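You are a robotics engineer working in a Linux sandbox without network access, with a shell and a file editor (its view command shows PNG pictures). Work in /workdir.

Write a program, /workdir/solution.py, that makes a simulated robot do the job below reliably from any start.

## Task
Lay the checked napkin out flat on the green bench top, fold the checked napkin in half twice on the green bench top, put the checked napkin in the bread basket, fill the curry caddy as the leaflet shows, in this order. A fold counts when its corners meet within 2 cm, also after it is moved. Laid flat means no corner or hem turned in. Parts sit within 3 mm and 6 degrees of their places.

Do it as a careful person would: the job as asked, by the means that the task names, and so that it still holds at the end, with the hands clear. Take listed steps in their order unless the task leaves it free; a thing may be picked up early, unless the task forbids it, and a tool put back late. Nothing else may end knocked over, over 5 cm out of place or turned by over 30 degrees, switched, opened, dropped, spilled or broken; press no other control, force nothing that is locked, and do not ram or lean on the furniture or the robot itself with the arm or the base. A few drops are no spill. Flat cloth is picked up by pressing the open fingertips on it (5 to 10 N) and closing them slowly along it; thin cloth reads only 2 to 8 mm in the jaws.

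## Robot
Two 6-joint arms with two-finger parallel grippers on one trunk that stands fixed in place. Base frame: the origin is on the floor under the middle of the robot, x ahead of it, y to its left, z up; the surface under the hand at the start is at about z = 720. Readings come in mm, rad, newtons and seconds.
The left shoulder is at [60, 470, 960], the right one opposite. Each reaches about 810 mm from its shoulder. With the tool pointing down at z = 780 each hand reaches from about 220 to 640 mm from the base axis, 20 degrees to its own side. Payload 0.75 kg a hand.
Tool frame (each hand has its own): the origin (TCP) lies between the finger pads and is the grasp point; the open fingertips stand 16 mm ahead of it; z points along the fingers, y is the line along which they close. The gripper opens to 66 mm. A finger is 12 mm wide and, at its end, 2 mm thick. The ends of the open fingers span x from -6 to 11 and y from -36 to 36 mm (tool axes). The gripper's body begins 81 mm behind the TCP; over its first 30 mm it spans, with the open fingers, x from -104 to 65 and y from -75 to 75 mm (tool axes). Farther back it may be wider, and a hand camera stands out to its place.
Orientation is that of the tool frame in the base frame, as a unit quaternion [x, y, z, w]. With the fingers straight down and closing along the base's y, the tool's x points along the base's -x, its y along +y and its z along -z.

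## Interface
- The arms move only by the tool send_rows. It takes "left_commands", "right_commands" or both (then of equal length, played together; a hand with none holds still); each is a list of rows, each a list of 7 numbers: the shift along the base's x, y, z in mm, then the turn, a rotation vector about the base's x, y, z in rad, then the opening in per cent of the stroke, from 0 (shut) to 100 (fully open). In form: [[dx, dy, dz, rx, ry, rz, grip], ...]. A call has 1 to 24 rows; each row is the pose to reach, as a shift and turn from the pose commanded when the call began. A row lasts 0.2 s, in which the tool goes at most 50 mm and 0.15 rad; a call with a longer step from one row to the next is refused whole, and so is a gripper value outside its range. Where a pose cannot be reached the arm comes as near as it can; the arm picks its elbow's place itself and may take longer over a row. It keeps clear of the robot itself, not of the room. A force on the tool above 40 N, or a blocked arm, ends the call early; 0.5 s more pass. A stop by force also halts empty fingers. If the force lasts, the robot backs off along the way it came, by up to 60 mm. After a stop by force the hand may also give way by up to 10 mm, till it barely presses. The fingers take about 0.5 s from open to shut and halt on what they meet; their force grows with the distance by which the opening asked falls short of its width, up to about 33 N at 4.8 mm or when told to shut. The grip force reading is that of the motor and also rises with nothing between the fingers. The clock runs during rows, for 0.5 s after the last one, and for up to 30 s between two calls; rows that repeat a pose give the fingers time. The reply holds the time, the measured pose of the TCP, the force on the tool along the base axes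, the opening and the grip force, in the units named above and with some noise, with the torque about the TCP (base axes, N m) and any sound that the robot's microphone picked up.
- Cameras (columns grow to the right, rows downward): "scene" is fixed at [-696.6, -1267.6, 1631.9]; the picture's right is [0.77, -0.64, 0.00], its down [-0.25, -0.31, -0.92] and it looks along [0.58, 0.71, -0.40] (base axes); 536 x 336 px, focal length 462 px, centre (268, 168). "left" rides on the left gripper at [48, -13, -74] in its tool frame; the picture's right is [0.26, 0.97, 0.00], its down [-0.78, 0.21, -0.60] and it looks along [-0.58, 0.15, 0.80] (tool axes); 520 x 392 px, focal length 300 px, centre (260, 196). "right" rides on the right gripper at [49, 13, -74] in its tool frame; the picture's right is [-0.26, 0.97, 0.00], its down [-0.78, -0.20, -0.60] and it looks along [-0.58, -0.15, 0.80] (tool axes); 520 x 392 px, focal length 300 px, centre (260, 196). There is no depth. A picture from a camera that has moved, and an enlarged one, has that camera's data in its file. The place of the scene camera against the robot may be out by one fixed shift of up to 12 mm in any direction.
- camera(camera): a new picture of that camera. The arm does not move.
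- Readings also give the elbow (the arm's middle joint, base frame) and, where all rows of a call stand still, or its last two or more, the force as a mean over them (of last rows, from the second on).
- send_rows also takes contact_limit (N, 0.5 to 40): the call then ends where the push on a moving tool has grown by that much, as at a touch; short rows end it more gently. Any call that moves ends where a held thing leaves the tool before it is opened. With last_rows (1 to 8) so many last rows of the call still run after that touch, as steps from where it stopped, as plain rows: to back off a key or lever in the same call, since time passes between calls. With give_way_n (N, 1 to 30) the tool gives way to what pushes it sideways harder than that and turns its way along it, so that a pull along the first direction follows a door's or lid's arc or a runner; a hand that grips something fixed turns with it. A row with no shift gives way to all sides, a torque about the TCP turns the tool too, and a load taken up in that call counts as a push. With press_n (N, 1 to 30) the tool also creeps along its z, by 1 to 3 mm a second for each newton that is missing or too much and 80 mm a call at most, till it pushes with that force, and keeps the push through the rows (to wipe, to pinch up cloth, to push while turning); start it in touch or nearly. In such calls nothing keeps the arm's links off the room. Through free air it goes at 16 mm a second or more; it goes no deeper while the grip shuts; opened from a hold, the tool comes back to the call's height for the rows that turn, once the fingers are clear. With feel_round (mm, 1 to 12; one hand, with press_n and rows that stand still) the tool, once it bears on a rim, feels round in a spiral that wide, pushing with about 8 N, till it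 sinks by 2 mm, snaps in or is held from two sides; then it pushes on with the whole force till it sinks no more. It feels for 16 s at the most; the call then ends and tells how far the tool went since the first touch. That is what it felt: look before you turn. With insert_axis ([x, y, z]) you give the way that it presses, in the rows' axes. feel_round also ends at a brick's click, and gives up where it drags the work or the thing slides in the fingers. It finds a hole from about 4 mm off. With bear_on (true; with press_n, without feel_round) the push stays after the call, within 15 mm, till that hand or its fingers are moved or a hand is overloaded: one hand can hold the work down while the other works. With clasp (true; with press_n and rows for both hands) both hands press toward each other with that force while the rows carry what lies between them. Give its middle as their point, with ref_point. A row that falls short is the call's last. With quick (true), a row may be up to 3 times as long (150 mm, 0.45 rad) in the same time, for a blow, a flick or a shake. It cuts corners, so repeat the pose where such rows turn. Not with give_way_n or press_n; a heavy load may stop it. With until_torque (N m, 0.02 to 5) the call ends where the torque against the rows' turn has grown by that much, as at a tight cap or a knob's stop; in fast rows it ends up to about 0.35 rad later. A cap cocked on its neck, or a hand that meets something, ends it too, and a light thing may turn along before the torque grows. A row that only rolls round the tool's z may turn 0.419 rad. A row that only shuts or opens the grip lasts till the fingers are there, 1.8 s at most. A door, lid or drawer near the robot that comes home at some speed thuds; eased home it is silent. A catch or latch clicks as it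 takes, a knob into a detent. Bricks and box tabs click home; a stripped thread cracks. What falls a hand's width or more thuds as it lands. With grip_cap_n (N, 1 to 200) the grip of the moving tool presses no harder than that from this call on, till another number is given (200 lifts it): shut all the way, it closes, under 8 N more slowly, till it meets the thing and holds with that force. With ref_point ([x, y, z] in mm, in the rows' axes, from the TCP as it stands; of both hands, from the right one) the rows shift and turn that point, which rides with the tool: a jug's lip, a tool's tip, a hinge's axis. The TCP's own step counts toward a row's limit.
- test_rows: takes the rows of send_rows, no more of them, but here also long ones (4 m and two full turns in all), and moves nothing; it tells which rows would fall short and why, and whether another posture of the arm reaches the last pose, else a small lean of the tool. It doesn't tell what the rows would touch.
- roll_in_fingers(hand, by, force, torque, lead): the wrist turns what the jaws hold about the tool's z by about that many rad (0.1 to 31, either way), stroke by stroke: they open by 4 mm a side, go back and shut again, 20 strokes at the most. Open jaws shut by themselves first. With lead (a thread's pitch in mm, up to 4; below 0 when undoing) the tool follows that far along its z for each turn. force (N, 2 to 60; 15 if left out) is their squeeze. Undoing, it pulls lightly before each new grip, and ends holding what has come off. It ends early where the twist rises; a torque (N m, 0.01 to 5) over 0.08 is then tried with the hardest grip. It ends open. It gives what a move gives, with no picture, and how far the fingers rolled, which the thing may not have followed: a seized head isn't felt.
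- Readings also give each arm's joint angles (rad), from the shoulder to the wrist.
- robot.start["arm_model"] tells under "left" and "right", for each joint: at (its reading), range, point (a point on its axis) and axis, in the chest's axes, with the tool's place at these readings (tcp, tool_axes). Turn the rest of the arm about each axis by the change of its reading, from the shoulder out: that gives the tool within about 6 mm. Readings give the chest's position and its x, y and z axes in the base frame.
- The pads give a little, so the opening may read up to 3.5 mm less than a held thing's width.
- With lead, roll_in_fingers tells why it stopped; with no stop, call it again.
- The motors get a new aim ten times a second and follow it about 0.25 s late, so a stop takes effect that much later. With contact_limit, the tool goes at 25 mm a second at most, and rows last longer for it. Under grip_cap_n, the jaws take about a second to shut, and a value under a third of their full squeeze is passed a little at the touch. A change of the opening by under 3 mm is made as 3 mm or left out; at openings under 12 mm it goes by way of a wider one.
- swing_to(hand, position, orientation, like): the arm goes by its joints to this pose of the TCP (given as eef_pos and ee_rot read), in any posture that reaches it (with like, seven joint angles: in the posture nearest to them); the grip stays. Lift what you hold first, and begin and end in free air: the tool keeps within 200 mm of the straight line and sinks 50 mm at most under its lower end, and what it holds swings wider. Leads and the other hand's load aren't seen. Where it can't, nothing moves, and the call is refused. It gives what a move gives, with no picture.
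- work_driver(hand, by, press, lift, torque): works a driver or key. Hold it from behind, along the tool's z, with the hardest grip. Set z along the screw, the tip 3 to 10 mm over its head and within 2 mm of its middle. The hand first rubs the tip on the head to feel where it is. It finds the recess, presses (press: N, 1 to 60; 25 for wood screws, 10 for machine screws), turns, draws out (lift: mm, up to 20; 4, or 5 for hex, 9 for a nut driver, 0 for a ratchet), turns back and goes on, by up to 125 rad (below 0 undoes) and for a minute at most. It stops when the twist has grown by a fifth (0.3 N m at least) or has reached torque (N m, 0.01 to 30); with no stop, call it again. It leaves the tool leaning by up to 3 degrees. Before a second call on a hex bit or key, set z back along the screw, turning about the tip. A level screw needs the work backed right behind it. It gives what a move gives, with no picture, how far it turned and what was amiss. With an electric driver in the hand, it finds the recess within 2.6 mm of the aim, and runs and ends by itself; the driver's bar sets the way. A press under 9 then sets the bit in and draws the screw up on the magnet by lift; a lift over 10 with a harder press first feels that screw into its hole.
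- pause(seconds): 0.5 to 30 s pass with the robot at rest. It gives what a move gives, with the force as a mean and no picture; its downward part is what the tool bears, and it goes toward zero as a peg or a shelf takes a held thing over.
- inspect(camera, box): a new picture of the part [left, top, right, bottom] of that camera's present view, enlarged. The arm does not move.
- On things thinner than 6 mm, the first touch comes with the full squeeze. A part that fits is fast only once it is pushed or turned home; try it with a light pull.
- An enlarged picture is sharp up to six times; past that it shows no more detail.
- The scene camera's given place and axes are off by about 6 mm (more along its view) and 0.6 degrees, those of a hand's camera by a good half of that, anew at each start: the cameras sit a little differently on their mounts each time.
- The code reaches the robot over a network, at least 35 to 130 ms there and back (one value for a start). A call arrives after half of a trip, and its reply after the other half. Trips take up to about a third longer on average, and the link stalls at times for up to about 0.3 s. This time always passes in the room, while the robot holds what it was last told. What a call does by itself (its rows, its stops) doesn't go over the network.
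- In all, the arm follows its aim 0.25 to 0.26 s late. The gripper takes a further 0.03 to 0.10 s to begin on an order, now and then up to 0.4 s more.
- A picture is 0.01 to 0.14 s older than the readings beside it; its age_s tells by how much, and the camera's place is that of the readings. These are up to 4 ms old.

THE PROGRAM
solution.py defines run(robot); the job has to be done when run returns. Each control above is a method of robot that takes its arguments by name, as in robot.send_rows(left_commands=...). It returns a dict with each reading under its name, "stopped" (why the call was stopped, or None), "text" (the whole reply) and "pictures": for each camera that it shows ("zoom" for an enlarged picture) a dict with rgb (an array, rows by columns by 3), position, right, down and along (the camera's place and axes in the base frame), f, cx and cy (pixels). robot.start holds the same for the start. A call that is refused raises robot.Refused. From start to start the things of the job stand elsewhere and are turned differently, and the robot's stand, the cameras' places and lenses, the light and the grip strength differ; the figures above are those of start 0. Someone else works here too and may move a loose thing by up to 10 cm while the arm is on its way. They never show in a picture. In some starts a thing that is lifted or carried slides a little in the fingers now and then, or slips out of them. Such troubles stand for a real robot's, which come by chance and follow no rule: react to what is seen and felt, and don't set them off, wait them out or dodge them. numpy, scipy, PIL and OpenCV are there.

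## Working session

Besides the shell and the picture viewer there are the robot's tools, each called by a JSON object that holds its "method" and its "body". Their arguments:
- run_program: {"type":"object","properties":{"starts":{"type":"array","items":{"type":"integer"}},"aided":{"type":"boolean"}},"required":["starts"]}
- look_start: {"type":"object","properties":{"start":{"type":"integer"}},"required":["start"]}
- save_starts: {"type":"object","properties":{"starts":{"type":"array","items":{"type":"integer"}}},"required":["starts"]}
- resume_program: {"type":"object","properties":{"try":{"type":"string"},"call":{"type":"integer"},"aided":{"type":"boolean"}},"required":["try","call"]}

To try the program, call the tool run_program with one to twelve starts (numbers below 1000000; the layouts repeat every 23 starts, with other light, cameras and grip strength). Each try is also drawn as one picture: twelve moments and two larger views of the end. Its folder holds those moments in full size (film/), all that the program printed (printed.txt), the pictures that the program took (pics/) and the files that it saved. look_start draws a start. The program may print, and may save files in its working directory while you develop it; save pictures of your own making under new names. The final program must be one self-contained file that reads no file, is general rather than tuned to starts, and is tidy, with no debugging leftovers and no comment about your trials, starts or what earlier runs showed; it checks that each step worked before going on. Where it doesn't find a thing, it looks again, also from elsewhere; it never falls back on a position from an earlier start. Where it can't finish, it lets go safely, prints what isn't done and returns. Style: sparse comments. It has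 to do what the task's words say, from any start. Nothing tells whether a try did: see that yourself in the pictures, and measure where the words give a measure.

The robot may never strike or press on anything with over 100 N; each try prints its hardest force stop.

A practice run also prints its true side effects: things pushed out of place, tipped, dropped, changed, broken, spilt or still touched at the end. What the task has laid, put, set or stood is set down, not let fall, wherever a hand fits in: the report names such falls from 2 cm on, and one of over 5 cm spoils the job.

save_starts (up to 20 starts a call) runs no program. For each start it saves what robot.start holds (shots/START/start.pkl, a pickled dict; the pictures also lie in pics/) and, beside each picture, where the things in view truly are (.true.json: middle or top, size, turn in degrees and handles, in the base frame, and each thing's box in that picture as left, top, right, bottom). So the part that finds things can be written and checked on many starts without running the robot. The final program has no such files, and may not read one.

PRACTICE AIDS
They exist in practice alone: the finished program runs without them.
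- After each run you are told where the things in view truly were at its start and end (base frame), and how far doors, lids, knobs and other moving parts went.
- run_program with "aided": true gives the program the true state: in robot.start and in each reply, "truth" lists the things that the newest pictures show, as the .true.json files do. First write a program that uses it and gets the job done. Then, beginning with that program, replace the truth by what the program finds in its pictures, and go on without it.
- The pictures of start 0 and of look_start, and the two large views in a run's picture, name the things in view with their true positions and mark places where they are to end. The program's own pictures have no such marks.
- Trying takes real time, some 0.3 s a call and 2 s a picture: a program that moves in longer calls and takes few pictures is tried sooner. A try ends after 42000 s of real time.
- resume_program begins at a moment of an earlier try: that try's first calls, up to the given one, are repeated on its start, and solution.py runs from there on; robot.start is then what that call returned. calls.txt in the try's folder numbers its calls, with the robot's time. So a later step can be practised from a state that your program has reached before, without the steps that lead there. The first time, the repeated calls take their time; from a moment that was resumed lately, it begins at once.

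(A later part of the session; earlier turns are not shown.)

View /workdir/view/a.png

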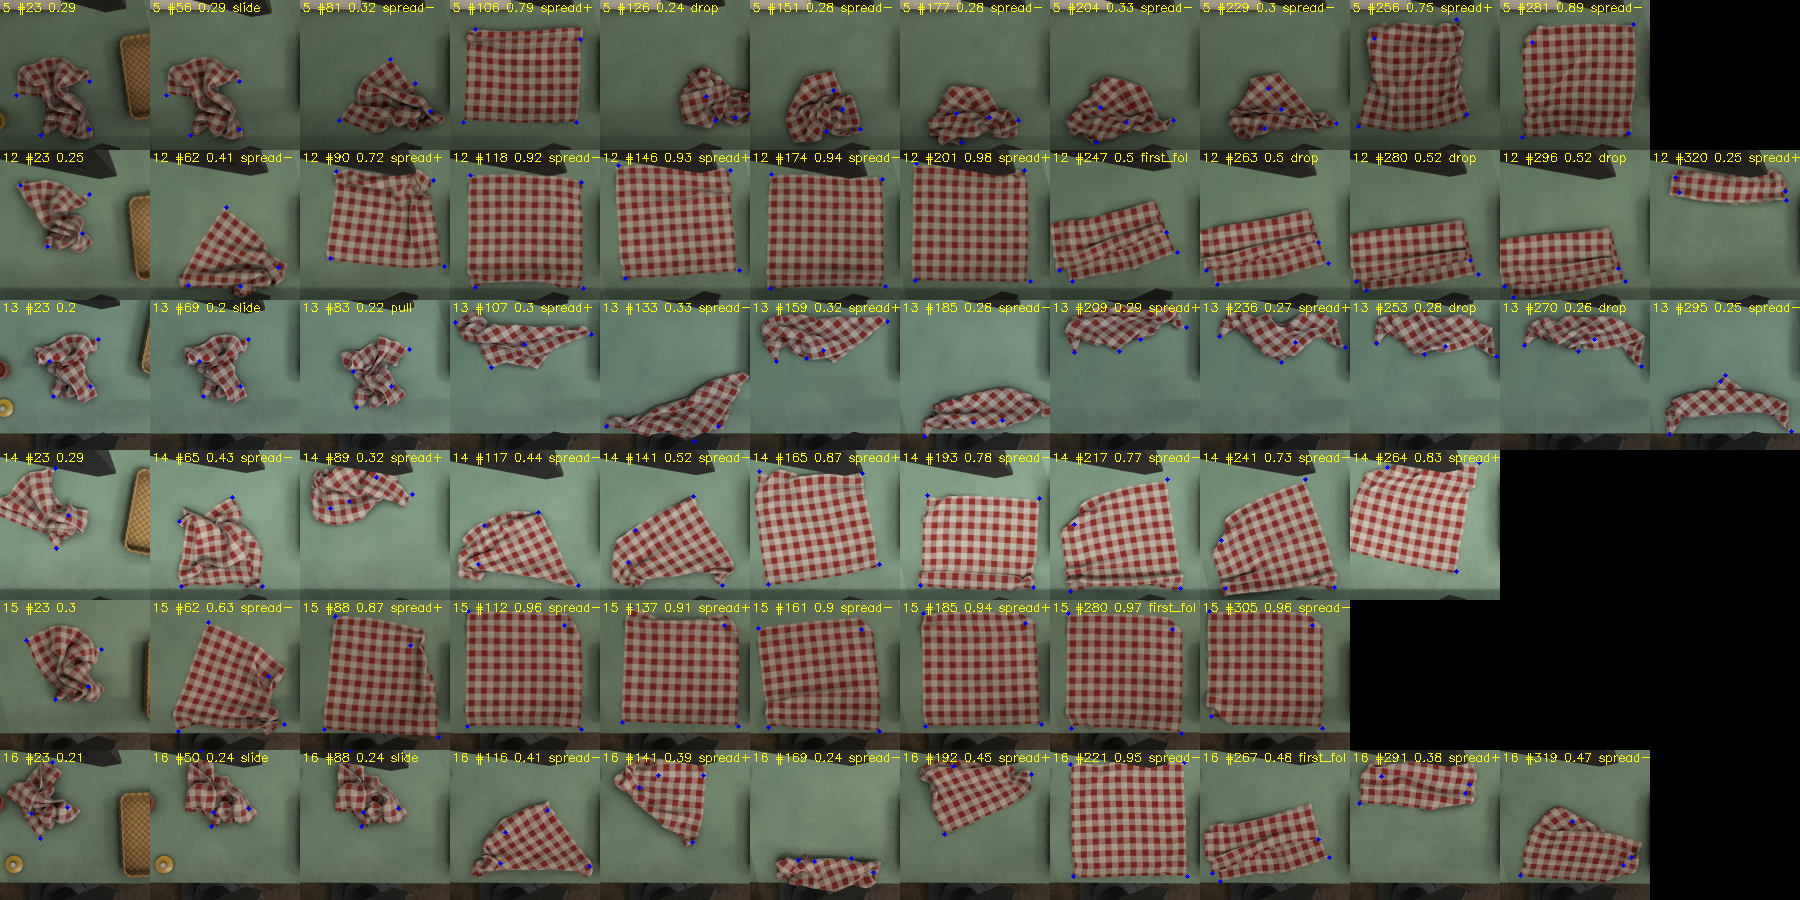

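```bash
cd /workdir; wc -l src/*.py exp/trace.py; cat build.sh; cat src/a_geom.py src/b_view.py
```

```text
  132 src/a_geom.py
  370 src/b_view.py
  219 src/c_rig.py
  148 src/core0.py
  120 src/d_bench.py
  137 src/e_cloth.py
  224 src/f_parts.py
   79 src/g_basket.py
  409 src/h_napkin.py
   28 src/z_main.py
  107 exp/trace.py
 1973 total
#!/bin/bash
# build.sh [exp file]: no argument = final program
cd /workdir
if [ -z "$1" ]; then cat src/[a-z]_*.py > solution.py; else cat src/[a-z]_*.py exp/trace.py exp/$1.py > solution.py; fi
python3 -m py_compile solution.py && wc -l solution.py
"""Lays out and folds the napkin, puts it in the basket, then fills the curry caddy."""
import itertools
import math

import cv2
import numpy as np
from scipy import ndimage
from scipy.optimize import least_squares
from scipy.spatial.transform import Rotation

HANDS = ("left", "right")
SIDE = {"left": -1.0, "right": 1.0}
BENCH = 720.0
TIP = 16.0
UP = np.array([0.0, 0.0, 1.0])


class Failed(Exception):
    pass


# ---------------------------------------------------------------- geometry

def vec(*a):
    return np.array(a, float)


def norm(v):
    return float(np.linalg.norm(v))


def unit(v):
    return np.asarray(v, float) / (norm(v) + 1e-12)


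def heading(a):
    return vec(math.cos(a), math.sin(a))


def angle(v):
    return math.atan2(v[1], v[0])


def wrap(a, period=2 * math.pi):
    return (a + period / 2) % period - period / 2


def perp(v):
    return vec(-v[1], v[0])


def above(xy, height=0.0):
    return vec(xy[0], xy[1], BENCH + height)


def rot(v):
    return cv2.Rodrigues(np.asarray(v, float))[0]


def rotvec(m):
    return Rotation.from_matrix(m).as_rotvec()


def rz(a):
    c, s = math.cos(a), math.sin(a)
    return np.array([[c, -s, 0], [s, c, 0], [0, 0, 1.0]])


def ry(a):
    c, s = math.cos(a), math.sin(a)
    return np.array([[c, 0, s], [0, 1.0, 0], [-s, 0, c]])


def tool(yaw, lean=0.0, toward=None):
    """Fingers down, closing across `yaw`, their tips swung by `lean` toward `toward`."""
    toward = yaw if toward is None else toward
    return rz(toward) @ ry(-lean) @ rz(yaw - toward) @ ry(math.pi)


# ---------------------------------------------------------------- arm model

LOW = vec(-3.054, -1.815, 0.035, -3.054, -1.833, -3.054)
HIGH = vec(3.054, 1.222, 3.107, 3.054, 2.199, 3.054)
UPPER, BEND, FORE, HAND = 305.9, 0.1963, 300.0, 200.0


def shoulder(h):
    return vec(60, -470 * SIDE[h], 960)


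def bearing(h, p):
    return angle(np.asarray(p)[:2] - shoulder(h)[:2])


def chain(h, q):
    """Elbow, wrist, TCP, forearm frame, wrist frame and tool frame at joint angles q."""
    s = SIDE[h]
    base = rz(s * q[0])
    fore = base @ ry(q[1] + q[2])
    rolled = fore @ rz(s * q[3])
    r = rolled @ ry(q[4]) @ rz(s * q[5])
    elbow = shoulder(h) + UPPER * (base @ ry(q[1] + BEND))[:, 2]
    wrist = elbow + FORE * fore[:, 2]
    return elbow, wrist, wrist + HAND * r[:, 2], fore, rolled, r


def ik(h, p, r):
    s = SIDE[h]
    w = p - HAND * r[:, 2] - shoulder(h)
    c = (w @ w - UPPER ** 2 - FORE ** 2) / (2 * UPPER * FORE)
    e = math.acos(max(-1.0, min(1.0, c)))
    up = math.atan2(math.hypot(w[0], w[1]), w[2]) - math.atan2(FORE * math.sin(e), UPPER + FORE * math.cos(e))
    m = (rz(angle(w)) @ ry(up + e)).T @ r
    return vec(s * angle(w), up - BEND, e + BEND, s * math.atan2(m[1, 2], m[0, 2]),
               math.acos(max(-1.0, min(1.0, m[2, 2]))), s * math.atan2(m[2, 1], -m[2, 0]))


def reachable(h, p, r, spare=0.0):
    """Whether the pose is within the joints' ranges, with neither elbow nor wrist stretched straight."""
    q = ik(h, p, r)
    inside = (q > LOW + 0.08).all() and (q < HIGH - 0.08).all() and abs(q[5]) < 2.95 - 2 * spare
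    return bool(inside and q[2] > 0.55 and q[4] > 0.3 + spare)


def weight_torques(h, q):
    elbow, wrist, _, fore, rolled, r = chain(h, q)
    s = shoulder(h)
    hand = wrist + 85 * r[:, 2]
    lever = [(0, UP), (0.8 * (elbow - s) / 2 + 0.7 * ((elbow + wrist) / 2 - s) + 0.9 * (hand - s), fore[:, 1]),
             (0.7 * (wrist - elbow) / 2 + 0.9 * (hand - elbow), fore[:, 1]),
             (0.9 * (hand - wrist), SIDE[h] * fore[:, 2]), (0.9 * (hand - wrist), rolled[:, 1])]
    return vec(0, *[(a[0] * x[1] - a[1] * x[0]) * -0.00981 for a, x in lever[1:]], 0)


# ---------------------------------------------------------------- calibration

def nominal_mount(h):
    s = SIDE[h]
    right = unit(vec(-0.2558 * s, 0.9667, 0))
    along = vec(-0.5769, -0.1526 * s, 0.8025)
    along = unit(along - (along @ right) * right)
    return vec(48.5, 12.8 * s, -73.5), np.column_stack([right, np.cross(along, right), along])


class Arm:
    """How one arm and its camera truly lie against the motors' readings."""
    # joint zeros, give under weight, camera shift, camera turn
    SPREAD = vec(.012, .012, .015, .04, .04, .05, .001, .0015, .015, .015, 2.5, 2.5, 2.5, .008, .008, .008)

    def __init__(self, h):
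        self.h = h
        self.x = np.zeros(16)
        self.mount = nominal_mount(h)

    def true(self, q, load=None):
        load = weight_torques(self.h, q) if load is None else load
        c = chain(self.h, q + self.x[:6] + np.r_[0, self.x[6:10], 0] * load)
        return c[2], c[5]

    def lens(self):
        return self.mount[0] + self.x[10:13], self.mount[1] @ rot(self.x[13:])

    def reading_for(self, tip, r):
        """The joint readings at which the fingertips truly stand at this pose."""
        q = joints_at(self.h, tip, r)
        return q - self.x[:6] - np.r_[0, self.x[6:10], 0] * weight_torques(self.h, q)


# ---------------------------------------------------------------- pictures

def sample(img, uv, outside=0.0):
    uv = np.asarray(uv, np.float32)
    flat = uv.reshape(-1, 1, 2) if uv.ndim != 3 else uv
    out = cv2.remap(img.astype(np.float32), flat, None, cv2.INTER_LINEAR, borderValue=(outside,) * 4)
    return out.reshape(uv.shape[:-1] + img.shape[2:])


class View:
    """A hand camera's picture, with its colours taken against the bench's."""

    def __init__(self, arm, pic, tint=None):
        self.arm = arm
        self.f, self.c = pic["f"], vec(pic["cx"], pic["cy"])
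        r = np.column_stack([pic["right"], pic["down"], pic["along"]]) @ arm.mount[1].T
        self.q = ik(arm.h, np.asarray(pic["position"], float) - r @ arm.mount[0], r)
        self.load = weight_torques(arm.h, self.q)
        self.rgb = cv2.GaussianBlur(np.asarray(pic["rgb"], np.float32), (0, 0), 0.7)
        log = np.log(self.rgb + 8)
        a, b = log[..., 0] - log[..., 1], log[..., 2] - log[..., 1]
        green = (a < -0.03) & (a > -0.35) & (b < -0.05) & (b > -0.35) & (self.rgb[..., 1] > 45)
        if tint is not None:
            green &= np.hypot(a - tint[0], b - tint[1]) < 0.09
        if green.sum() > 3000 or tint is None:
            tint = [float(np.median(v[green])) if green.any() else v0
                    for v, v0 in ((a, -0.15), (b, -0.18), (self.rgb[..., 1], 110.0))]
        self.tint = tint
        self.a, self.b = a - tint[0], b - tint[1]
        self.light = self.rgb[..., 1] / tint[2]
        dark = (self.rgb.max(2) < 0.6 * tint[2]) & (abs(self.a - 0.17) < 0.13) & (self.b > 0.02)
        dark = cv2.morphologyEx(dark.astype(np.uint8), cv2.MORPH_OPEN, np.ones((5, 5), np.uint8))
        count, label, stats, _ = cv2.connectedComponentsWithStats(dark)
        self.dark = ((stats[:, 4] > 1200) & (np.arange(count) > 0))[label]
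        self.free = 1.0 - cv2.dilate(self.dark.astype(np.float32), np.ones((7, 7), np.uint8))
        self.place()

    def place(self):
        (p, r), (shift, turn) = self.arm.true(self.q, self.load), self.arm.lens()
        self.p, self.r = p + r @ shift, r @ turn

    def project(self, points):
        c = (np.asarray(points, float) - self.p) @ self.r
        return np.where(c[..., 2:] > 5, c[..., :2] / np.maximum(c[..., 2:], 5) * self.f + self.c, -1e4)

    def rays(self, uv):
        n = (np.asarray(uv, float) - self.c) / self.f
        return np.concatenate([n, np.ones_like(n[..., :1])], -1) @ self.r.T

    def onto(self, uv, height=0.0):
        d = self.rays(uv)
        return (self.p + d * (BENCH + height - self.p[2]) / np.minimum(d[..., 2:], -0.02))[..., :2]

    def pixels(self, xy, height=0.0):
        xy = np.asarray(xy, float)
        return self.project(np.concatenate([xy, np.full_like(xy[..., :1], BENCH + height)], -1))

    def mask(self, kind):
        a, b = self.a, self.b
        if kind == "bench":
            return (np.hypot(a - 0.01, b) < 0.1) & ~self.dark
        if kind == "red":
            return (a > 0.6) & (b > -0.6)
        if kind == "yellow":
            return (b < -0.48) & (a > 0.22) & (a < 0.65)
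        if kind == "green":
            return (a < -0.1) | ((b < -0.18) & (a < 0.16))
        if kind == "wood":
            return (abs(a - 0.42) < 0.16) & (b < -0.12) & (b > -0.55)
        if kind == "grey":
            return (abs(a - 0.2) < 0.12) & (b > 0.0) & ~self.dark
        return (a > 0.15) & (b > -0.07) & ~self.dark

    def vivid(self, colour):
        """How bright and pure a part's colour is, with the bench near zero."""
        red, green, blue = np.moveaxis(self.rgb * np.exp([-self.tint[0], 0, -self.tint[1]]) / self.tint[2], 2, 0)
        return {"red": red - green, "yellow": green - blue, "green": green - red}[colour]


# ---------------------------------------------------------------- pots, lids and rings

COLOURS = ("yellow", "red", "green")
# radius and height of the circle that is measured
ROUND = {"lid": (25.0, 8.5), "ring": (26.8, 24.0), "pot": (22.3, 42.0)}
SEATED = {"ring": 24.0, "pot": 54.0, "lid": 56.5}
TURN = np.array([heading(a) for a in np.linspace(0, 2 * math.pi, 48, endpoint=False)])


def fit_circle(points, centre, radius, slack=1.0):
    x = np.r_[centre, radius]
    for _ in range(8):
        d = points - x[:2]
        dist = np.linalg.norm(d, axis=1)
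        miss = dist - x[2]
        w = 1 / (1 + (miss / slack) ** 2)
        jac = np.c_[d / dist[:, None], np.ones(len(d))]
        hold = np.diag([1e-3, 1e-3, 0.3])
        x += np.linalg.solve(jac.T @ (jac * w[:, None]) + hold, jac.T @ (w * miss) + hold @ vec(0, 0, radius - x[2]))
    return x[:2], x[2], abs(np.linalg.norm(points - x[:2], axis=1) - x[2])


def fit_round(view, kind, colour, xy, height=None, reach=7.0):
    """Centre, radius and share of the outline found, for a rim or a lid near xy."""
    radius = ROUND[kind][0]
    height = ROUND[kind][1] if height is None else height
    vivid = view.vivid(colour)
    grain = max(0.5, norm(above(xy, height) - view.p) / view.f)
    half = max(2.0, 1.6 * grain)

    def response(centres, radii):
        def ring(r):
            uv = view.pixels(centres[:, None] + TURN[None] * np.reshape(r, (-1, 1, 1)), height)
            return sample(vivid, uv), sample(view.free, uv) > 0.99
        (inner, ok1), (outer, ok2) = ring(radii - half), ring(radii + half)
        if kind == "lid":
            return inner - outer, ok1 & ok2
        return ring(radii)[0] - (inner + outer) / 2, ok1 & ok2

    steps = np.arange(-reach, reach + 0.1, 1.0)
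    grid = np.array([(i, j, k) for i in steps for j in steps for k in (-0.07, 0, 0.07)])
    value, ok = response(xy + grid[:, :2], radius * (1 + grid[:, 2]))
    best = grid[np.argmax((np.clip(value, -0.05, 0.2) * ok).sum(1))]
    xy, found = xy + best[:2], radius * (1 + best[2])
    share = 0.0
    for span in (2.5, 1.5):
        radii = found + np.linspace(-1, 1, 21) * max(span, 1.3 * grain)
        value, ok = response(xy[None], radii)
        weight = np.maximum(value - 0.6 * value.max(0), 0)
        peak = value.argmax(0)
        good = ok.all(0) & (value.max(0) > 0.025) & (peak > 0) & (peak < 20)
        if good.sum() < 14:
            return None
        at = (weight * radii[:, None]).sum(0)[good] / weight.sum(0)[good]
        xy, found, miss = fit_circle(xy + TURN[good] * at[:, None], xy, radius, 0.5 * grain)
        share = (miss < 0.4 + 0.5 * grain).sum() / len(TURN)
    return xy, found, share


def fit_edge(view, xy, radius, height, reach, play):
    """Centre, radius and clearness of a level circle that shows as a step in colour, near xy."""
    log = np.log(view.rgb + 8)
    half = max(0.35, 1.1 * norm(above(xy, height) - view.p) / view.f)
    best = np.r_[xy, radius]
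    for step, span, spread in ((0.5, reach, play * radius), (0.15, 0.6, 0.3)):
        steps = np.arange(-span, span + 0.01, step)
        grid = best + np.array(list(itertools.product(steps, steps, np.linspace(-spread, spread, 11))))
        inner, outer = [view.pixels(grid[:, None, :2] + TURN * (grid[:, 2, None, None] + d), height) for d in (-half, half)]
        free = (sample(view.free, inner) > 0.99) & (sample(view.free, outer) > 0.99)
        jump = np.minimum(np.linalg.norm(sample(log, inner) - sample(log, outer), axis=2), 0.6)
        score = (np.sqrt(jump) * free).sum(1) / (free.sum(1) + 3)
        best = grid[score.argmax()]
    return best[:2], best[2], score.max()


def share_of(view, kind, xy, radius, height):
    uv = view.pixels(xy + TURN * radius, height)
    free = sample(view.free, uv) > 0.99
    return float(sample(view.mask(kind), uv)[free].mean()) if free.sum() > 8 else 0.0


def looks_like(view, kind, colour, xy, scale=1.0):
    radius, height = ROUND[kind]
    if kind == "ring":
        hole = max(share_of(view, "wood", xy, 6, z) for z in (12, 24))
        return hole * min(1.0, 4 * share_of(view, "bench", xy, 56 * scale, 8))
    around = min(1.0, 2 * max(share_of(view, "bench", xy, r * scale, height / 2) for r in (40, 56)))
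    if kind == "lid":
        knob = max(share_of(view, "grey", xy, 3, z) for z in (20, 24))
        return around * knob * share_of(view, colour, xy, 20 * scale, height)
    return around * min(share_of(view, colour, xy, r * scale, height) for r in (3, 10, 22))


def find_parts(view):
    """The pots, lids and rings in a picture: {(kind, colour): (xy, quality)}."""
    found = {}
    for colour in COLOURS:
        blobs = cv2.morphologyEx(view.mask(colour).astype(np.uint8), cv2.MORPH_CLOSE, np.ones((3, 3), np.uint8))
        for outline in cv2.findContours(blobs, cv2.RETR_EXTERNAL, cv2.CHAIN_APPROX_NONE)[0]:
            if len(outline) < 30:
                continue
            for kind, (radius, height) in ROUND.items():
                pts = view.onto(cv2.convexHull(outline)[:, 0], height)
                centre, size = cv2.minEnclosingCircle(pts.astype(np.float32))
                out = np.array(centre) - view.p[:2]
                if not 19 < size < 75 or norm(out) > 2.2 * (view.p[2] - BENCH):
                    continue
                guess = centre + unit(out) * max(0.0, size - radius - 2) * (kind != "lid")
                fit = fit_round(view, kind, colour, guess)
                if fit is None or abs(fit[1] / radius - 1) > 0.17 or fit[2] < 0.45:
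                    continue
                like = looks_like(view, kind, colour, fit[0], fit[1] / radius)
                if like > 0.5:
                    if like * fit[2] > found.get((kind, colour), (0, 0))[1]:
                        found[kind, colour] = fit[0], like * fit[2], fit[1]
                    break
    return found


# ---------------------------------------------------------------- fingers and basket

def finger_marks(h, views):
    """Each open finger's tip and a point far back on its inner edge, in the left camera's pixels."""
    dark = (np.mean([v.dark for v in views], 0) > 0.6).astype(np.uint8)
    dark = dark if h == "left" else np.ascontiguousarray(dark[:, ::-1])
    outline = np.vstack(cv2.findContours(dark, cv2.RETR_LIST, cv2.CHAIN_APPROX_NONE)[0])[:, 0].astype(float)

    def edge(a, b):
        a, d = vec(*a), unit(vec(*b) - a)
        length = norm(vec(*b) - a)
        along = (outline - a) @ d
        pts = outline[(along > 0) & (along < length) & (abs((outline - a) @ perp(d)) < 26)]
        if len(pts) < 40:
            return None
        for limit in (8, 3, 1.5):
            line = cv2.fitLine(pts.astype(np.float32), cv2.DIST_L1, 0, 0.01, 0.01).ravel().astype(float)
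            pts = pts[abs((pts - line[2:]) @ perp(line[:2])) < limit]
        return line[2:], line[:2]

    marks = []
    for inner, top in ((((135, 165), (30, 370)), ((10, 118), (120, 110))),
                       (((358, 230), (385, 380)), ((395, 178), (505, 235)))):
        inner, top = edge(*inner), edge(*top)
        if inner is None or top is None:
            return None
        t = np.linalg.solve(np.column_stack([inner[1], -top[1]]), top[0] - inner[0])[0]
        marks += [inner[0] + t * inner[1], inner[0] + inner[1] * (370 - inner[0][1]) / inner[1][1]]
    return np.array(marks)


BASKET, BASKET_FOOT, BASKET_TOP, BASKET_ROUND = 229.8, 215.5, 29.5, 23.0


def box_distance(xy, pose, half, corner=0.0):
    """Signed distance of points from a rectangle with rounded corners at pose (x, y, yaw)."""
    d = abs((np.asarray(xy) - pose[:2]) @ rz(pose[2])[:2, :2]) - (np.asarray(half) - corner)
    return np.linalg.norm(np.maximum(d, 0), axis=-1) + np.minimum(d.max(-1), 0) - corner


def basket_edge(view):
    """Pixels where the wicker meets the bench."""
    wicker = (view.a > 0.22) & (view.a < 0.65) & (view.b < -0.12) & (view.b > -0.9)
    wicker = cv2.morphologyEx(wicker.astype(np.uint8), cv2.MORPH_OPEN, np.ones((3, 3), np.uint8))
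    bench = cv2.blur(view.mask("bench").astype(np.float32), (9, 9))
    edge = []
    for outline in cv2.findContours(wicker, cv2.RETR_EXTERNAL, cv2.CHAIN_APPROX_NONE)[0]:
        uv = outline[:, 0].astype(float)
        xy = view.onto(uv, BASKET_TOP)
        mid = xy.mean(0)
        if cv2.contourArea(xy.astype(np.float32)) < 6000 or mid[1] > 50 or not 200 < mid[0] < 800:
            continue
        inside = (uv > 2).all(1) & (uv < vec(*wicker.shape[::-1]) - 3).all(1)
        steep = np.linalg.norm(xy - view.p[:2], axis=1) < 1.2 * (view.p[2] - BENCH)
        edge.append(uv[(sample(bench, uv) > 0.15) & (sample(view.free, uv) > 0.99) & inside & steep])
    return np.vstack(edge + [np.zeros((0, 2))])


def off_basket(view, uv, pose):
    """How far these pixels lie outside the basket's outline, in mm."""
    return np.minimum(box_distance(view.onto(uv, BASKET_TOP), pose, BASKET / 2, BASKET_ROUND),
                      box_distance(view.onto(uv, 2.0), pose, BASKET_FOOT / 2, BASKET_ROUND))


def fit_basket(edges):
    """The basket's pose from (view, edge pixels) pairs, or None where they do not fix it."""
    edges = [(v, uv[::1 + len(uv) // 60]) for v, uv in edges if len(uv) > 40]
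    if not edges:
        return None
    mid = np.vstack([v.onto(uv, BASKET_TOP) for v, uv in edges]).mean(0)
    fits = [least_squares(lambda pose: np.concatenate([off_basket(v, uv, pose) for v, uv in edges]), [*(mid + shift), yaw],
                          loss="soft_l1", f_scale=3, x_scale=[100, 100, 1], max_nfev=15)
            for yaw in (0, 0.5, 1.05) for shift in (vec(0, -10), vec(50, -60), vec(-50, -60))]
    best = min(fits, key=lambda f: f.cost)
    firm = np.linalg.eigvalsh(best.jac[:, :2].T @ best.jac[:, :2])[0] > 0.5
    return best.x if firm and np.median(abs(best.fun)) < 15 else None


# ---------------------------------------------------------------- fitting the arms to what they see

RING_PITCH = 72.0
FINGER_MARKS = np.array([[3.95, -33, 30.83], [-4.97, -33, -53.49], [2.83, 33, 34.65], [-14.16, 33, -42.42]])


def off_fingers(arm, marks):
    flip = vec(1, -SIDE[arm.h], 1)
    shift, turn = arm.lens()
    c = (FINGER_MARKS * flip - shift) @ turn
    uv = c[:, :2] / c[:, 2:] * 300.2 * flip[1::-1] + vec(260, 196)
    across = [perp(unit(marks[i + 1] - marks[i])) for i in (0, 2)]
    return np.r_[uv[0] - marks[0], uv[2] - marks[2], (uv[1] - marks[1]) @ across[0], (uv[3] - marks[3]) @ across[1]]


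def calibrate(arms, views):
    """Fits both arms, the parts and the basket to the pictures. Returns the parts' places and the basket's pose."""
    seen = [(v, key, v.pixels(xy, ROUND[key[0]][1]), xy, good)
            for v in views for key, (xy, good, _) in find_parts(v).items()]
    places = {}
    for key in {s[1] for s in seen}:
        mine = [s for s in seen if s[1] == key]
        places[key] = max(mine, key=lambda s: sum(t[4] / (1 + (norm(s[3] - t[3]) / 25) ** 2) for t in mine))[3]
    seen = [s for s in seen if norm(s[3] - places[s[1]]) < 25 + 0.15 * norm(above(s[3]) - s[0].p)]
    keys = sorted(places)
    edges = [(v, uv[::1 + len(uv) // 24]) for v in views for uv in [basket_edge(v)] if len(uv) > 60]
    basket = fit_basket([(v, basket_edge(v)) for v in views])
    marks = {h: finger_marks(h, [v for v in views if v.arm is arms[h]]) for h in HANDS}
    rings = [keys.index(("ring", c)) for c in COLOURS if ("ring", c) in places]
    groups = [(v, [keys.index(s[1]) for s in seen if s[0] is v], np.array([s[2] for s in seen if s[0] is v])) for v in views]
    heights = vec(*[BENCH + ROUND[k[0]][1] for k in keys])

    def residual(x):
        out = [x[:32]]
        for i, h in enumerate(HANDS):
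            arms[h].x = x[16 * i:16 * i + 16] * Arm.SPREAD
            if marks[h] is not None:
                out.append(off_fingers(arms[h], marks[h]) / 1.5)
        points = np.c_[x[35:].reshape(-1, 2), heights]
        for v, index, uv in groups:
            v.place()
            if index:
                out.append(soften((v.project(points[index]) - uv).ravel() / 0.5))
        if basket is not None:
            out += [soften(off_basket(v, uv, x[32:35] * vec(1, 1, 0.01)) / 2.5) for v, uv in edges]
        if len(rings) == 3:
            out.append(soften((vec(*[norm(points[rings[1]] - points[i]) for i in rings[::2]]) - RING_PITCH) / 0.3))
        return np.concatenate(out)

    def soften(e):
        return np.sign(e) * scale * np.sqrt(np.log1p((e / scale) ** 2))

    x = np.r_[np.concatenate([arms[h].x / Arm.SPREAD for h in HANDS]),
              np.zeros(3) if basket is None else basket * vec(1, 1, 100), np.ravel([places[k] for k in keys])]
    for scale in (30.0, 6.0, 2.0):
        x = least_squares(residual, x, method="lm", max_nfev=4 * len(x)).x
    residual(x)
    return dict(zip(keys, x[35:].reshape(-1, 2))), None if basket is None else x[32:35] * vec(1, 1, 0.01)
```

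```bash
cd /workdir; cat src/c_rig.py src/d_bench.py
```

```text
# ---------------------------------------------------------------- moving the hands

STROKE = 66.0
DOWN = {"insert_axis": [0, 0, -1]}
STAND_FRONT, STAND_TOP = 172.0, 885.0
HOME = {"left": (vec(340, 380, 900), tool(-0.4), STROKE), "right": (vec(340, -360, 900), tool(0.4), STROKE)}
# how far each joint trails its aim through friction
TRAIL = np.radians([0.33, 0.38, 0.25, 0.3, 0.2, 0.2])
STIFFNESS = vec(218, 218, 218, 115, 115, 115)


class Rig:
    """Moves the fingertips to true poses. A pose is (tip, rotation); openings are in mm."""

    def __init__(self, robot):
        self.robot = robot
        self.read = robot.start
        self.arms = {h: Arm(h) for h in HANDS}
        self.grip = {h: self.opening(h) for h in HANDS}
        self.way = {h: np.zeros(6) for h in HANDS}
        self.braced = {h: np.zeros(6) for h in HANDS}
        self.tint = {h: None for h in HANDS}

    def joints(self, h):
        r = Rotation.from_quat(self.read[h + "_ee_rot"]).as_matrix()
        return ik(h, np.asarray(self.read[h + "_eef_pos"], float), r)

    def pose(self, h):
        p, r = self.arms[h].true(self.joints(h))
        return p + TIP * r[:, 2], r

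    def opening(self, h):
        return self.read[h + "_opening"]

    def look(self, h, box=None):
        reply = self.robot.camera(camera=h) if box is None else self.robot.inspect(camera=h, box=box)
        view = View(self.arms[h], next(iter(reply["pictures"].values())), self.tint[h])
        if box is None:
            self.tint[h] = view.tint
        return view

    def send(self, rows, **options):
        self.read = self.robot.send_rows(**{h + "_commands": r for h, r in rows.items()}, **options)
        for h, r in rows.items():
            self.grip[h] = r[-1][6] * STROKE / 100
        return not self.read["stopped"] and "out of reach" not in self.read["text"]

    def set_grip(self, openings, rows=1, **options):
        """Opens or shuts the hands in place, evenly over so many rows."""
        return self.send({h: [[0.0] * 6 + [float(g)] for g in np.linspace(self.grip[h], to, rows + 1)[1:] * 100 / STROKE]
                          for h, to in openings.items()}, **options)

    def follow(self, paths, **options):
        """Plays a list of (tip, rotation, opening) for each hand, one a row."""
        pace = 3.0 if options.get("quick") else 1.0
        while any(paths.values()):
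            # a call's rows are turns from its first pose, so they must stay under half a turn
            count = min(next((i for i, p in enumerate(path[:24]) if norm(rotvec(p[1] @ path[0][1].T)) > 2.4), 24)
                        for path in paths.values())
            rows = {}
            for h, path in paths.items():
                q = self.joints(h)
                start = chain(h, q + TRAIL * self.way[h])
                rows[h] = []
                last = np.zeros(6)
                for tip, r, opening in path[:count]:
                    to = self.arms[h].reading_for(tip, r)
                    self.way[h] = np.clip(self.way[h] + (to - q) / 0.001, -1, 1)
                    q = to
                    aim = chain(h, q + TRAIL * self.way[h])
                    step = np.r_[aim[2] - start[2], rotvec(aim[5] @ start[5].T)] - last
                    last = last + step / max(1.0, norm(step[:3]) / 49.5 / pace, norm(step[3:]) / 0.148 / pace)
                    rows[h].append([*map(float, last), float(np.clip(opening * 100 / STROKE, 0, 100))])
            if not self.send(rows, **options):
                return False
            paths = {h: path[count:] for h, path in paths.items()}
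        return True

    def swing(self, goals, quick=True):
        """Takes the hands through free air by their joints, easing in and out."""
        ends = {h: (joints_at(h, *self.pose(h)), joints_at(h, *g[:2])) for h, g in goals.items()}
        share = np.linspace(0, 1, 9)
        speed = 0.0
        for h, (a, b) in ends.items():
            poses = [chain(h, a + (b - a) * t) for t in share]
            speed = max(speed, *[8 * max(norm(p[2] - q[2]) / 44, norm(rotvec(p[5] @ q[5].T)) / 0.13)
                                 for p, q in zip(poses, poses[1:])])
        steps = np.r_[0.5, np.ones(int(speed / (2.4 if quick else 1.0))), 0.5, 0.15]
        share = np.cumsum(steps) / steps.sum()
        paths = {h: [(*pose_at(h, a + (b - a) * t), (*goals[h], self.grip[h])[2]) for t in share]
                 for h, (a, b) in ends.items()}
        return self.follow(paths, quick=True)

    def move(self, goals, step=44.0, turn=0.13, **options):
        """Takes each hand through its list of poses; a third item is the opening to reach."""
        paths = {h: [] for h in goals}
        at = {h: (*self.pose(h), self.grip[h]) for h in goals}
        for leg in zip(*goals.values()):
            to = {h: (*g, at[h][2])[:3] for h, g in zip(goals, leg)}
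            spin = {h: rotvec(to[h][1] @ at[h][1].T) for h in goals}
            count = math.ceil(max(max((norm(to[h][0] - at[h][0] - TIP * (to[h][1] - at[h][1])[:, 2])) / step,
                                      norm(spin[h]) / turn, 0.1) for h in goals))
            for h in goals:
                (p0, r0, g0), (p1, _, g1) = at[h], to[h]
                paths[h] += [(p0 + (p1 - p0) * t, rot(spin[h] * t) @ r0, g0 + (g1 - g0) * t)
                             for t in np.arange(1, count + 1) / count]
            at = to
        return self.follow(paths, **options)

    def go(self, h, *poses, **options):
        return self.move({h: poses}, **options)

    def settle(self, h, tip, r, within):
        """Goes to a pose and corrects what the soft joints leave over."""
        for _ in range(3):
            if not self.go(h, (tip, r)):
                return False
            if norm(self.pose(h)[0] - tip) < within:
                break
        return True

    def glide(self, h, tip, r, heights):
        """Comes down to a pose at a slant, in ever shorter steps, so that no joint has to turn back."""
        slant = rz(bearing(h, tip)) @ vec(-0.35, 0.3, 1)
        for height in heights:
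            self.go(h, (tip + height * slant, r))

    def touch(self, hands, force, rows=6):
        """Lowers the fingertips till they press with that force."""
        self.set_grip({h: self.grip[h] for h in hands}, rows, press_n=force, **DOWN)

    def press(self, hands, force):
        """Presses straight down on both fingertips; the aim is turned against the way the soft joints give."""
        rows = {}
        for h in hands:
            q = self.joints(h)
            now = chain(h, q)
            lever = vec(*[chain(h, q + step)[2][2] - now[2][2] for step in np.eye(6) * 0.001])
            aim = chain(h, q - force * lever / STIFFNESS)
            self.braced[h] = brace = np.r_[aim[2] - now[2], rotvec(aim[5] @ now[5].T)]
            rows[h] = [[*(brace * t * vec(1, 1, 0, 1, 1, 1)), self.grip[h] * 100 / STROKE] for t in (0, 0.15, 0.4, 0.6, 0.8, 1)]
        self.send(rows, press_n=force, **DOWN)

    def lift(self, hands, height):
        """Ends a press and goes straight up."""
        before = {h: self.joints(h) for h in hands}
        self.send({h: [[*(vec(0, 0, height * up, 0, 0, 0) - self.braced[h] * t), self.grip[h] * 100 / STROKE]
                       for t, up in ((0.6, 0), (1, 0.2), (1, 0.6), (1, 1))] for h in hands})
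        for h in hands:
            self.way[h] = np.clip((self.joints(h) - before[h]) / 0.001, -1, 1)

    def home(self, hands=HANDS):
        self.rise(HANDS, 125)
        self.part()
        away = {h: HOME[h] for h in hands if norm(self.pose(h)[0] - HOME[h][0]) > 30}
        if away:
            self.swing(away)

    def part(self):
        """Takes the hands away from each other, so that they can swing freely."""
        poses = {h: self.pose(h) for h in HANDS}
        if hands_apart(*poses.values()) < 60:
            self.move({h: [(p + 70 * unit(shoulder(h) - p), r)] for h, (p, r) in poses.items()})

    def rise(self, hands, height):
        poses = {h: self.pose(h) for h in hands}
        low = {h: [(above(p, height), r)] for h, (p, r) in poses.items() if p[2] < BENCH + height - 25}
        if low:
            self.move(low)


# balls that cover a hand: place from the fingertips in tool axes, and radius
BALLS = np.array([[x, y, -120, 30] for x in (-76, -20, 37) for y in (-47, 0, 47)]
                 + [[3, y, z, 22] for y in (-18, 18) for z in (-30, -70)] + [[0, 0, -170, 55], [0, 0, -220, 55]], float)


def joints_at(h, tip, r):
    return ik(h, tip - TIP * r[:, 2], r)


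def pose_at(h, q):
    c = chain(h, q)
    return c[2] + TIP * c[5][:, 2], c[5]


def hand_balls(h, tip, r):
    elbow, wrist = chain(h, joints_at(h, tip, r))[:2]
    forearm = [[*(wrist + (elbow - wrist) * t), 45] for t in (0.25, 0.5, 0.75, 1)]
    return np.vstack([np.c_[tip + BALLS[:, :3] @ r.T, BALLS[:, 3]], forearm])


def hands_apart(left, right):
    a, b = hand_balls("left", *left[:2]), hand_balls("right", *right[:2])
    return float((np.linalg.norm(a[:, None, :3] - b[:, :3], axis=2) - a[:, 3:] - b[:, 3]).min())


def can_reach(h, tip, r, spare=0.0):
    """Whether the joints allow the pose and the hand stays off the robot's own stand."""
    balls = tip + BALLS[:, :3] @ r.T
    off_stand = np.maximum(balls[:, 0] - STAND_FRONT, balls[:, 2] - STAND_TOP) > BALLS[:, 3]
    return bool(off_stand.all()) and reachable(h, tip - TIP * r[:, 2], r, spare)


def viewpoint(h, xy, height, yaws=None, elbow=0.0):
    """A pose from which the camera sees xy between the fingers, as nearly from above as it can."""
    shift, turn = nominal_mount(h)
    ray = turn @ unit(vec(0.07 * SIDE[h], 0, 1))
    toward = bearing(h, xy)
    for back in np.arange(0, 1.3, 0.08):
        eye = above(xy - heading(toward) * back * height, height)
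        for yaw in toward - SIDE[h] * vec(0.6, 1.2, 1.8) if yaws is None else yaws:
            axis = np.cross(tool(yaw) @ ray, unit(above(xy) - eye))
            r = rot(unit(axis) * math.asin(norm(axis))) @ tool(yaw)
            tip = eye - r @ shift + TIP * r[:, 2]
            if can_reach(h, tip, r) and joints_at(h, tip, r)[2] > elbow:
                return tip, r, STROKE
    raise Failed("a place on the bench is out of the cameras' reach")


# ---------------------------------------------------------------- the bench and what stands on it

CELL = 4.0
MAP = np.dstack(np.meshgrid(np.arange(120, 820, CELL), np.arange(-640, 820, CELL), indexing="ij"))
LOOSE = [(kind, colour) for kind in ("pot", "lid") for colour in COLOURS]
CADDY_HALF = (110.0, 38.0)
NAPKIN = 330.0
# where both hands can work close together: the middle of the napkin folded once, and the second fold
HALF_PLACE, QUARTER_PLACE = vec(390, 55, 0.45), vec(420, 35, -0.6)


def disc(cells):
    return cv2.getStructuringElement(cv2.MORPH_ELLIPSE, (cells, cells))


def opened(mask, cells):
    return cv2.morphologyEx(mask.astype(np.uint8), cv2.MORPH_OPEN, disc(cells)) > 0


def largest(mask, weight=None):
    count, label = cv2.connectedComponents(mask.astype(np.uint8), connectivity=4)
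    size = np.bincount(label.ravel(), (mask if weight is None else mask & weight).ravel(), count)
    return (label == size.argmax()) & mask


def filled_hull(mask):
    out = np.zeros(mask.shape, np.uint8)
    if mask.any():
        cv2.fillConvexPoly(out, cv2.convexHull(np.argwhere(mask)[:, ::-1].astype(np.int32)), 1)
    return out > 0


def distance_to(mask):
    return CELL * (ndimage.distance_transform_edt(~mask) - ndimage.distance_transform_edt(mask))


def on_map(field, xy):
    return sample(field, (np.asarray(xy)[..., 1::-1] - MAP[0, 0, ::-1]) / CELL, 999.0)


class Bench:
    """The bench top as a map, with the places of the things on it."""

    def __init__(self, views, parts, basket):
        self.parts, self.basket = parts, basket
        free = np.zeros(MAP.shape[:2], bool)
        for v in views:
            uv = v.pixels(MAP)
            seen = (sample(v.free, uv) > 0.99) & (np.linalg.norm(MAP - v.p[:2], axis=2) < 1.3 * (v.p[2] - BENCH))
            free |= seen & (sample(v.mask("bench"), uv) > 0.9)
        top = filled_hull(largest(opened(free, 5)))
        self.front = float(np.median(MAP[top.argmax(0), 0, 0][top.any(0)])) + 8
        self.to_wall = distance_to(~top[len(top) // 2][None].repeat(len(top), 0))
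        known = self.to_parts(MAP) < 12
        known |= self.to_caddy(MAP) < 12
        known |= box_distance(MAP, basket, BASKET / 2) < 15
        holes = opened(top & ~free & ~known, 7)
        # the leaflet is the large thing at the back
        back = largest(holes, MAP[..., 0] > 700)
        self.to_leaflet = distance_to(filled_hull(back & (MAP[..., 0] > 560)))
        self.work = self.work_place()
        self.cloth = None

    def note(self, view):
        """Takes over the places of the pots and lids in a picture, and tells which they are."""
        found = {}
        for key, (xy, *_) in find_parts(view).items():
            raised = view.onto(view.pixels(xy, ROUND[key[0]][1]), SEATED[key[0]])
            if key in LOOSE and on_map(self.to_leaflet, xy) > 0:
                found[key] = raised if self.to_caddy(raised) < -8 else xy
        self.parts.update(found)
        return found

    def note_caddy(self, view):
        """Follows the caddy, with what stands in it, to where the picture shows its board."""
        last = self.caddy()
        wood = opened(sample(view.mask("wood"), view.pixels(MAP, 12)) > 0.5, 2) & (self.to_leaflet > 5)
        board = largest(cv2.dilate(wood.astype(np.uint8), disc(5)) > 0, wood & (self.to_caddy(MAP) < 110)) & wood
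        if board.sum() < 150:
            return False
        centre, size, turn = cv2.minAreaRect(MAP[board].astype(np.float32))
        if abs(max(size) - 2 * CADDY_HALF[0]) > 20 or abs(min(size) - 2 * CADDY_HALF[1]) > 15:
            return False
        turn = wrap(math.radians(turn + 90 * (size[1] > size[0])) - last[2], math.pi)
        self.parts.update({k: centre + rz(turn)[:2, :2] @ (xy - last[:2])
                           for k, xy in self.parts.items() if self.to_caddy(xy) < 0})
        return True

    def caddy(self):
        rings = np.array([self.parts["ring", c] for c in COLOURS])
        return np.r_[rings.mean(0), angle(rings[2] - rings[0])]

    def to_caddy(self, xy):
        return box_distance(xy, self.caddy(), CADDY_HALF)

    def to_work(self, xy):
        """How far xy is from where the napkin will lie, open or folded."""
        return np.minimum(box_distance(xy, np.r_[self.work, 0], NAPKIN / 2),
                          box_distance(xy, HALF_PLACE, (NAPKIN / 4, NAPKIN / 2)) + 12)

    def to_parts(self, xy, but=None):
        others = [self.parts[k] for k in LOOSE if k in self.parts and k != but] + [vec(9999, 0)]
        return np.linalg.norm(np.asarray(xy)[..., None, :] - np.array(others), axis=-1).min(-1) - 25

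    def headroom(self, h, tip, r):
        """How far the hand and forearm stay from the walls and the leaflet, which slopes back."""
        balls = hand_balls(h, tip, r)
        height = balls[:, 2] - BENCH - balls[:, 3] / 2
        leaflet = on_map(self.to_leaflet, balls[:, :2] - np.outer(np.minimum(0.33 * height, 80), (1, 0)))
        return float((np.minimum(np.maximum(leaflet, height - 260), on_map(self.to_wall, balls)) - balls[:, 3]).min())

    def work_place(self):
        """Where the open napkin has most room, near the middle between the arms."""
        rim = np.array([p for u in np.linspace(-1, 1, 17) for p in ((u, 1), (1, u))]) * NAPKIN / 2
        places = [vec(x, y) for x in np.arange(395, 460, 5.0) for y in np.arange(-60, 70, 5.0)]
        return max(places, key=lambda c: min(self.to_caddy(c + rim).min(), 40)
                   + min(on_map(self.to_leaflet, c + rim).min(), 18)
                   + 3 * min(c[0] - NAPKIN / 2 - self.front, 4) - 0.1 * abs(c[1] - 20) - 0.1 * c[0])
```

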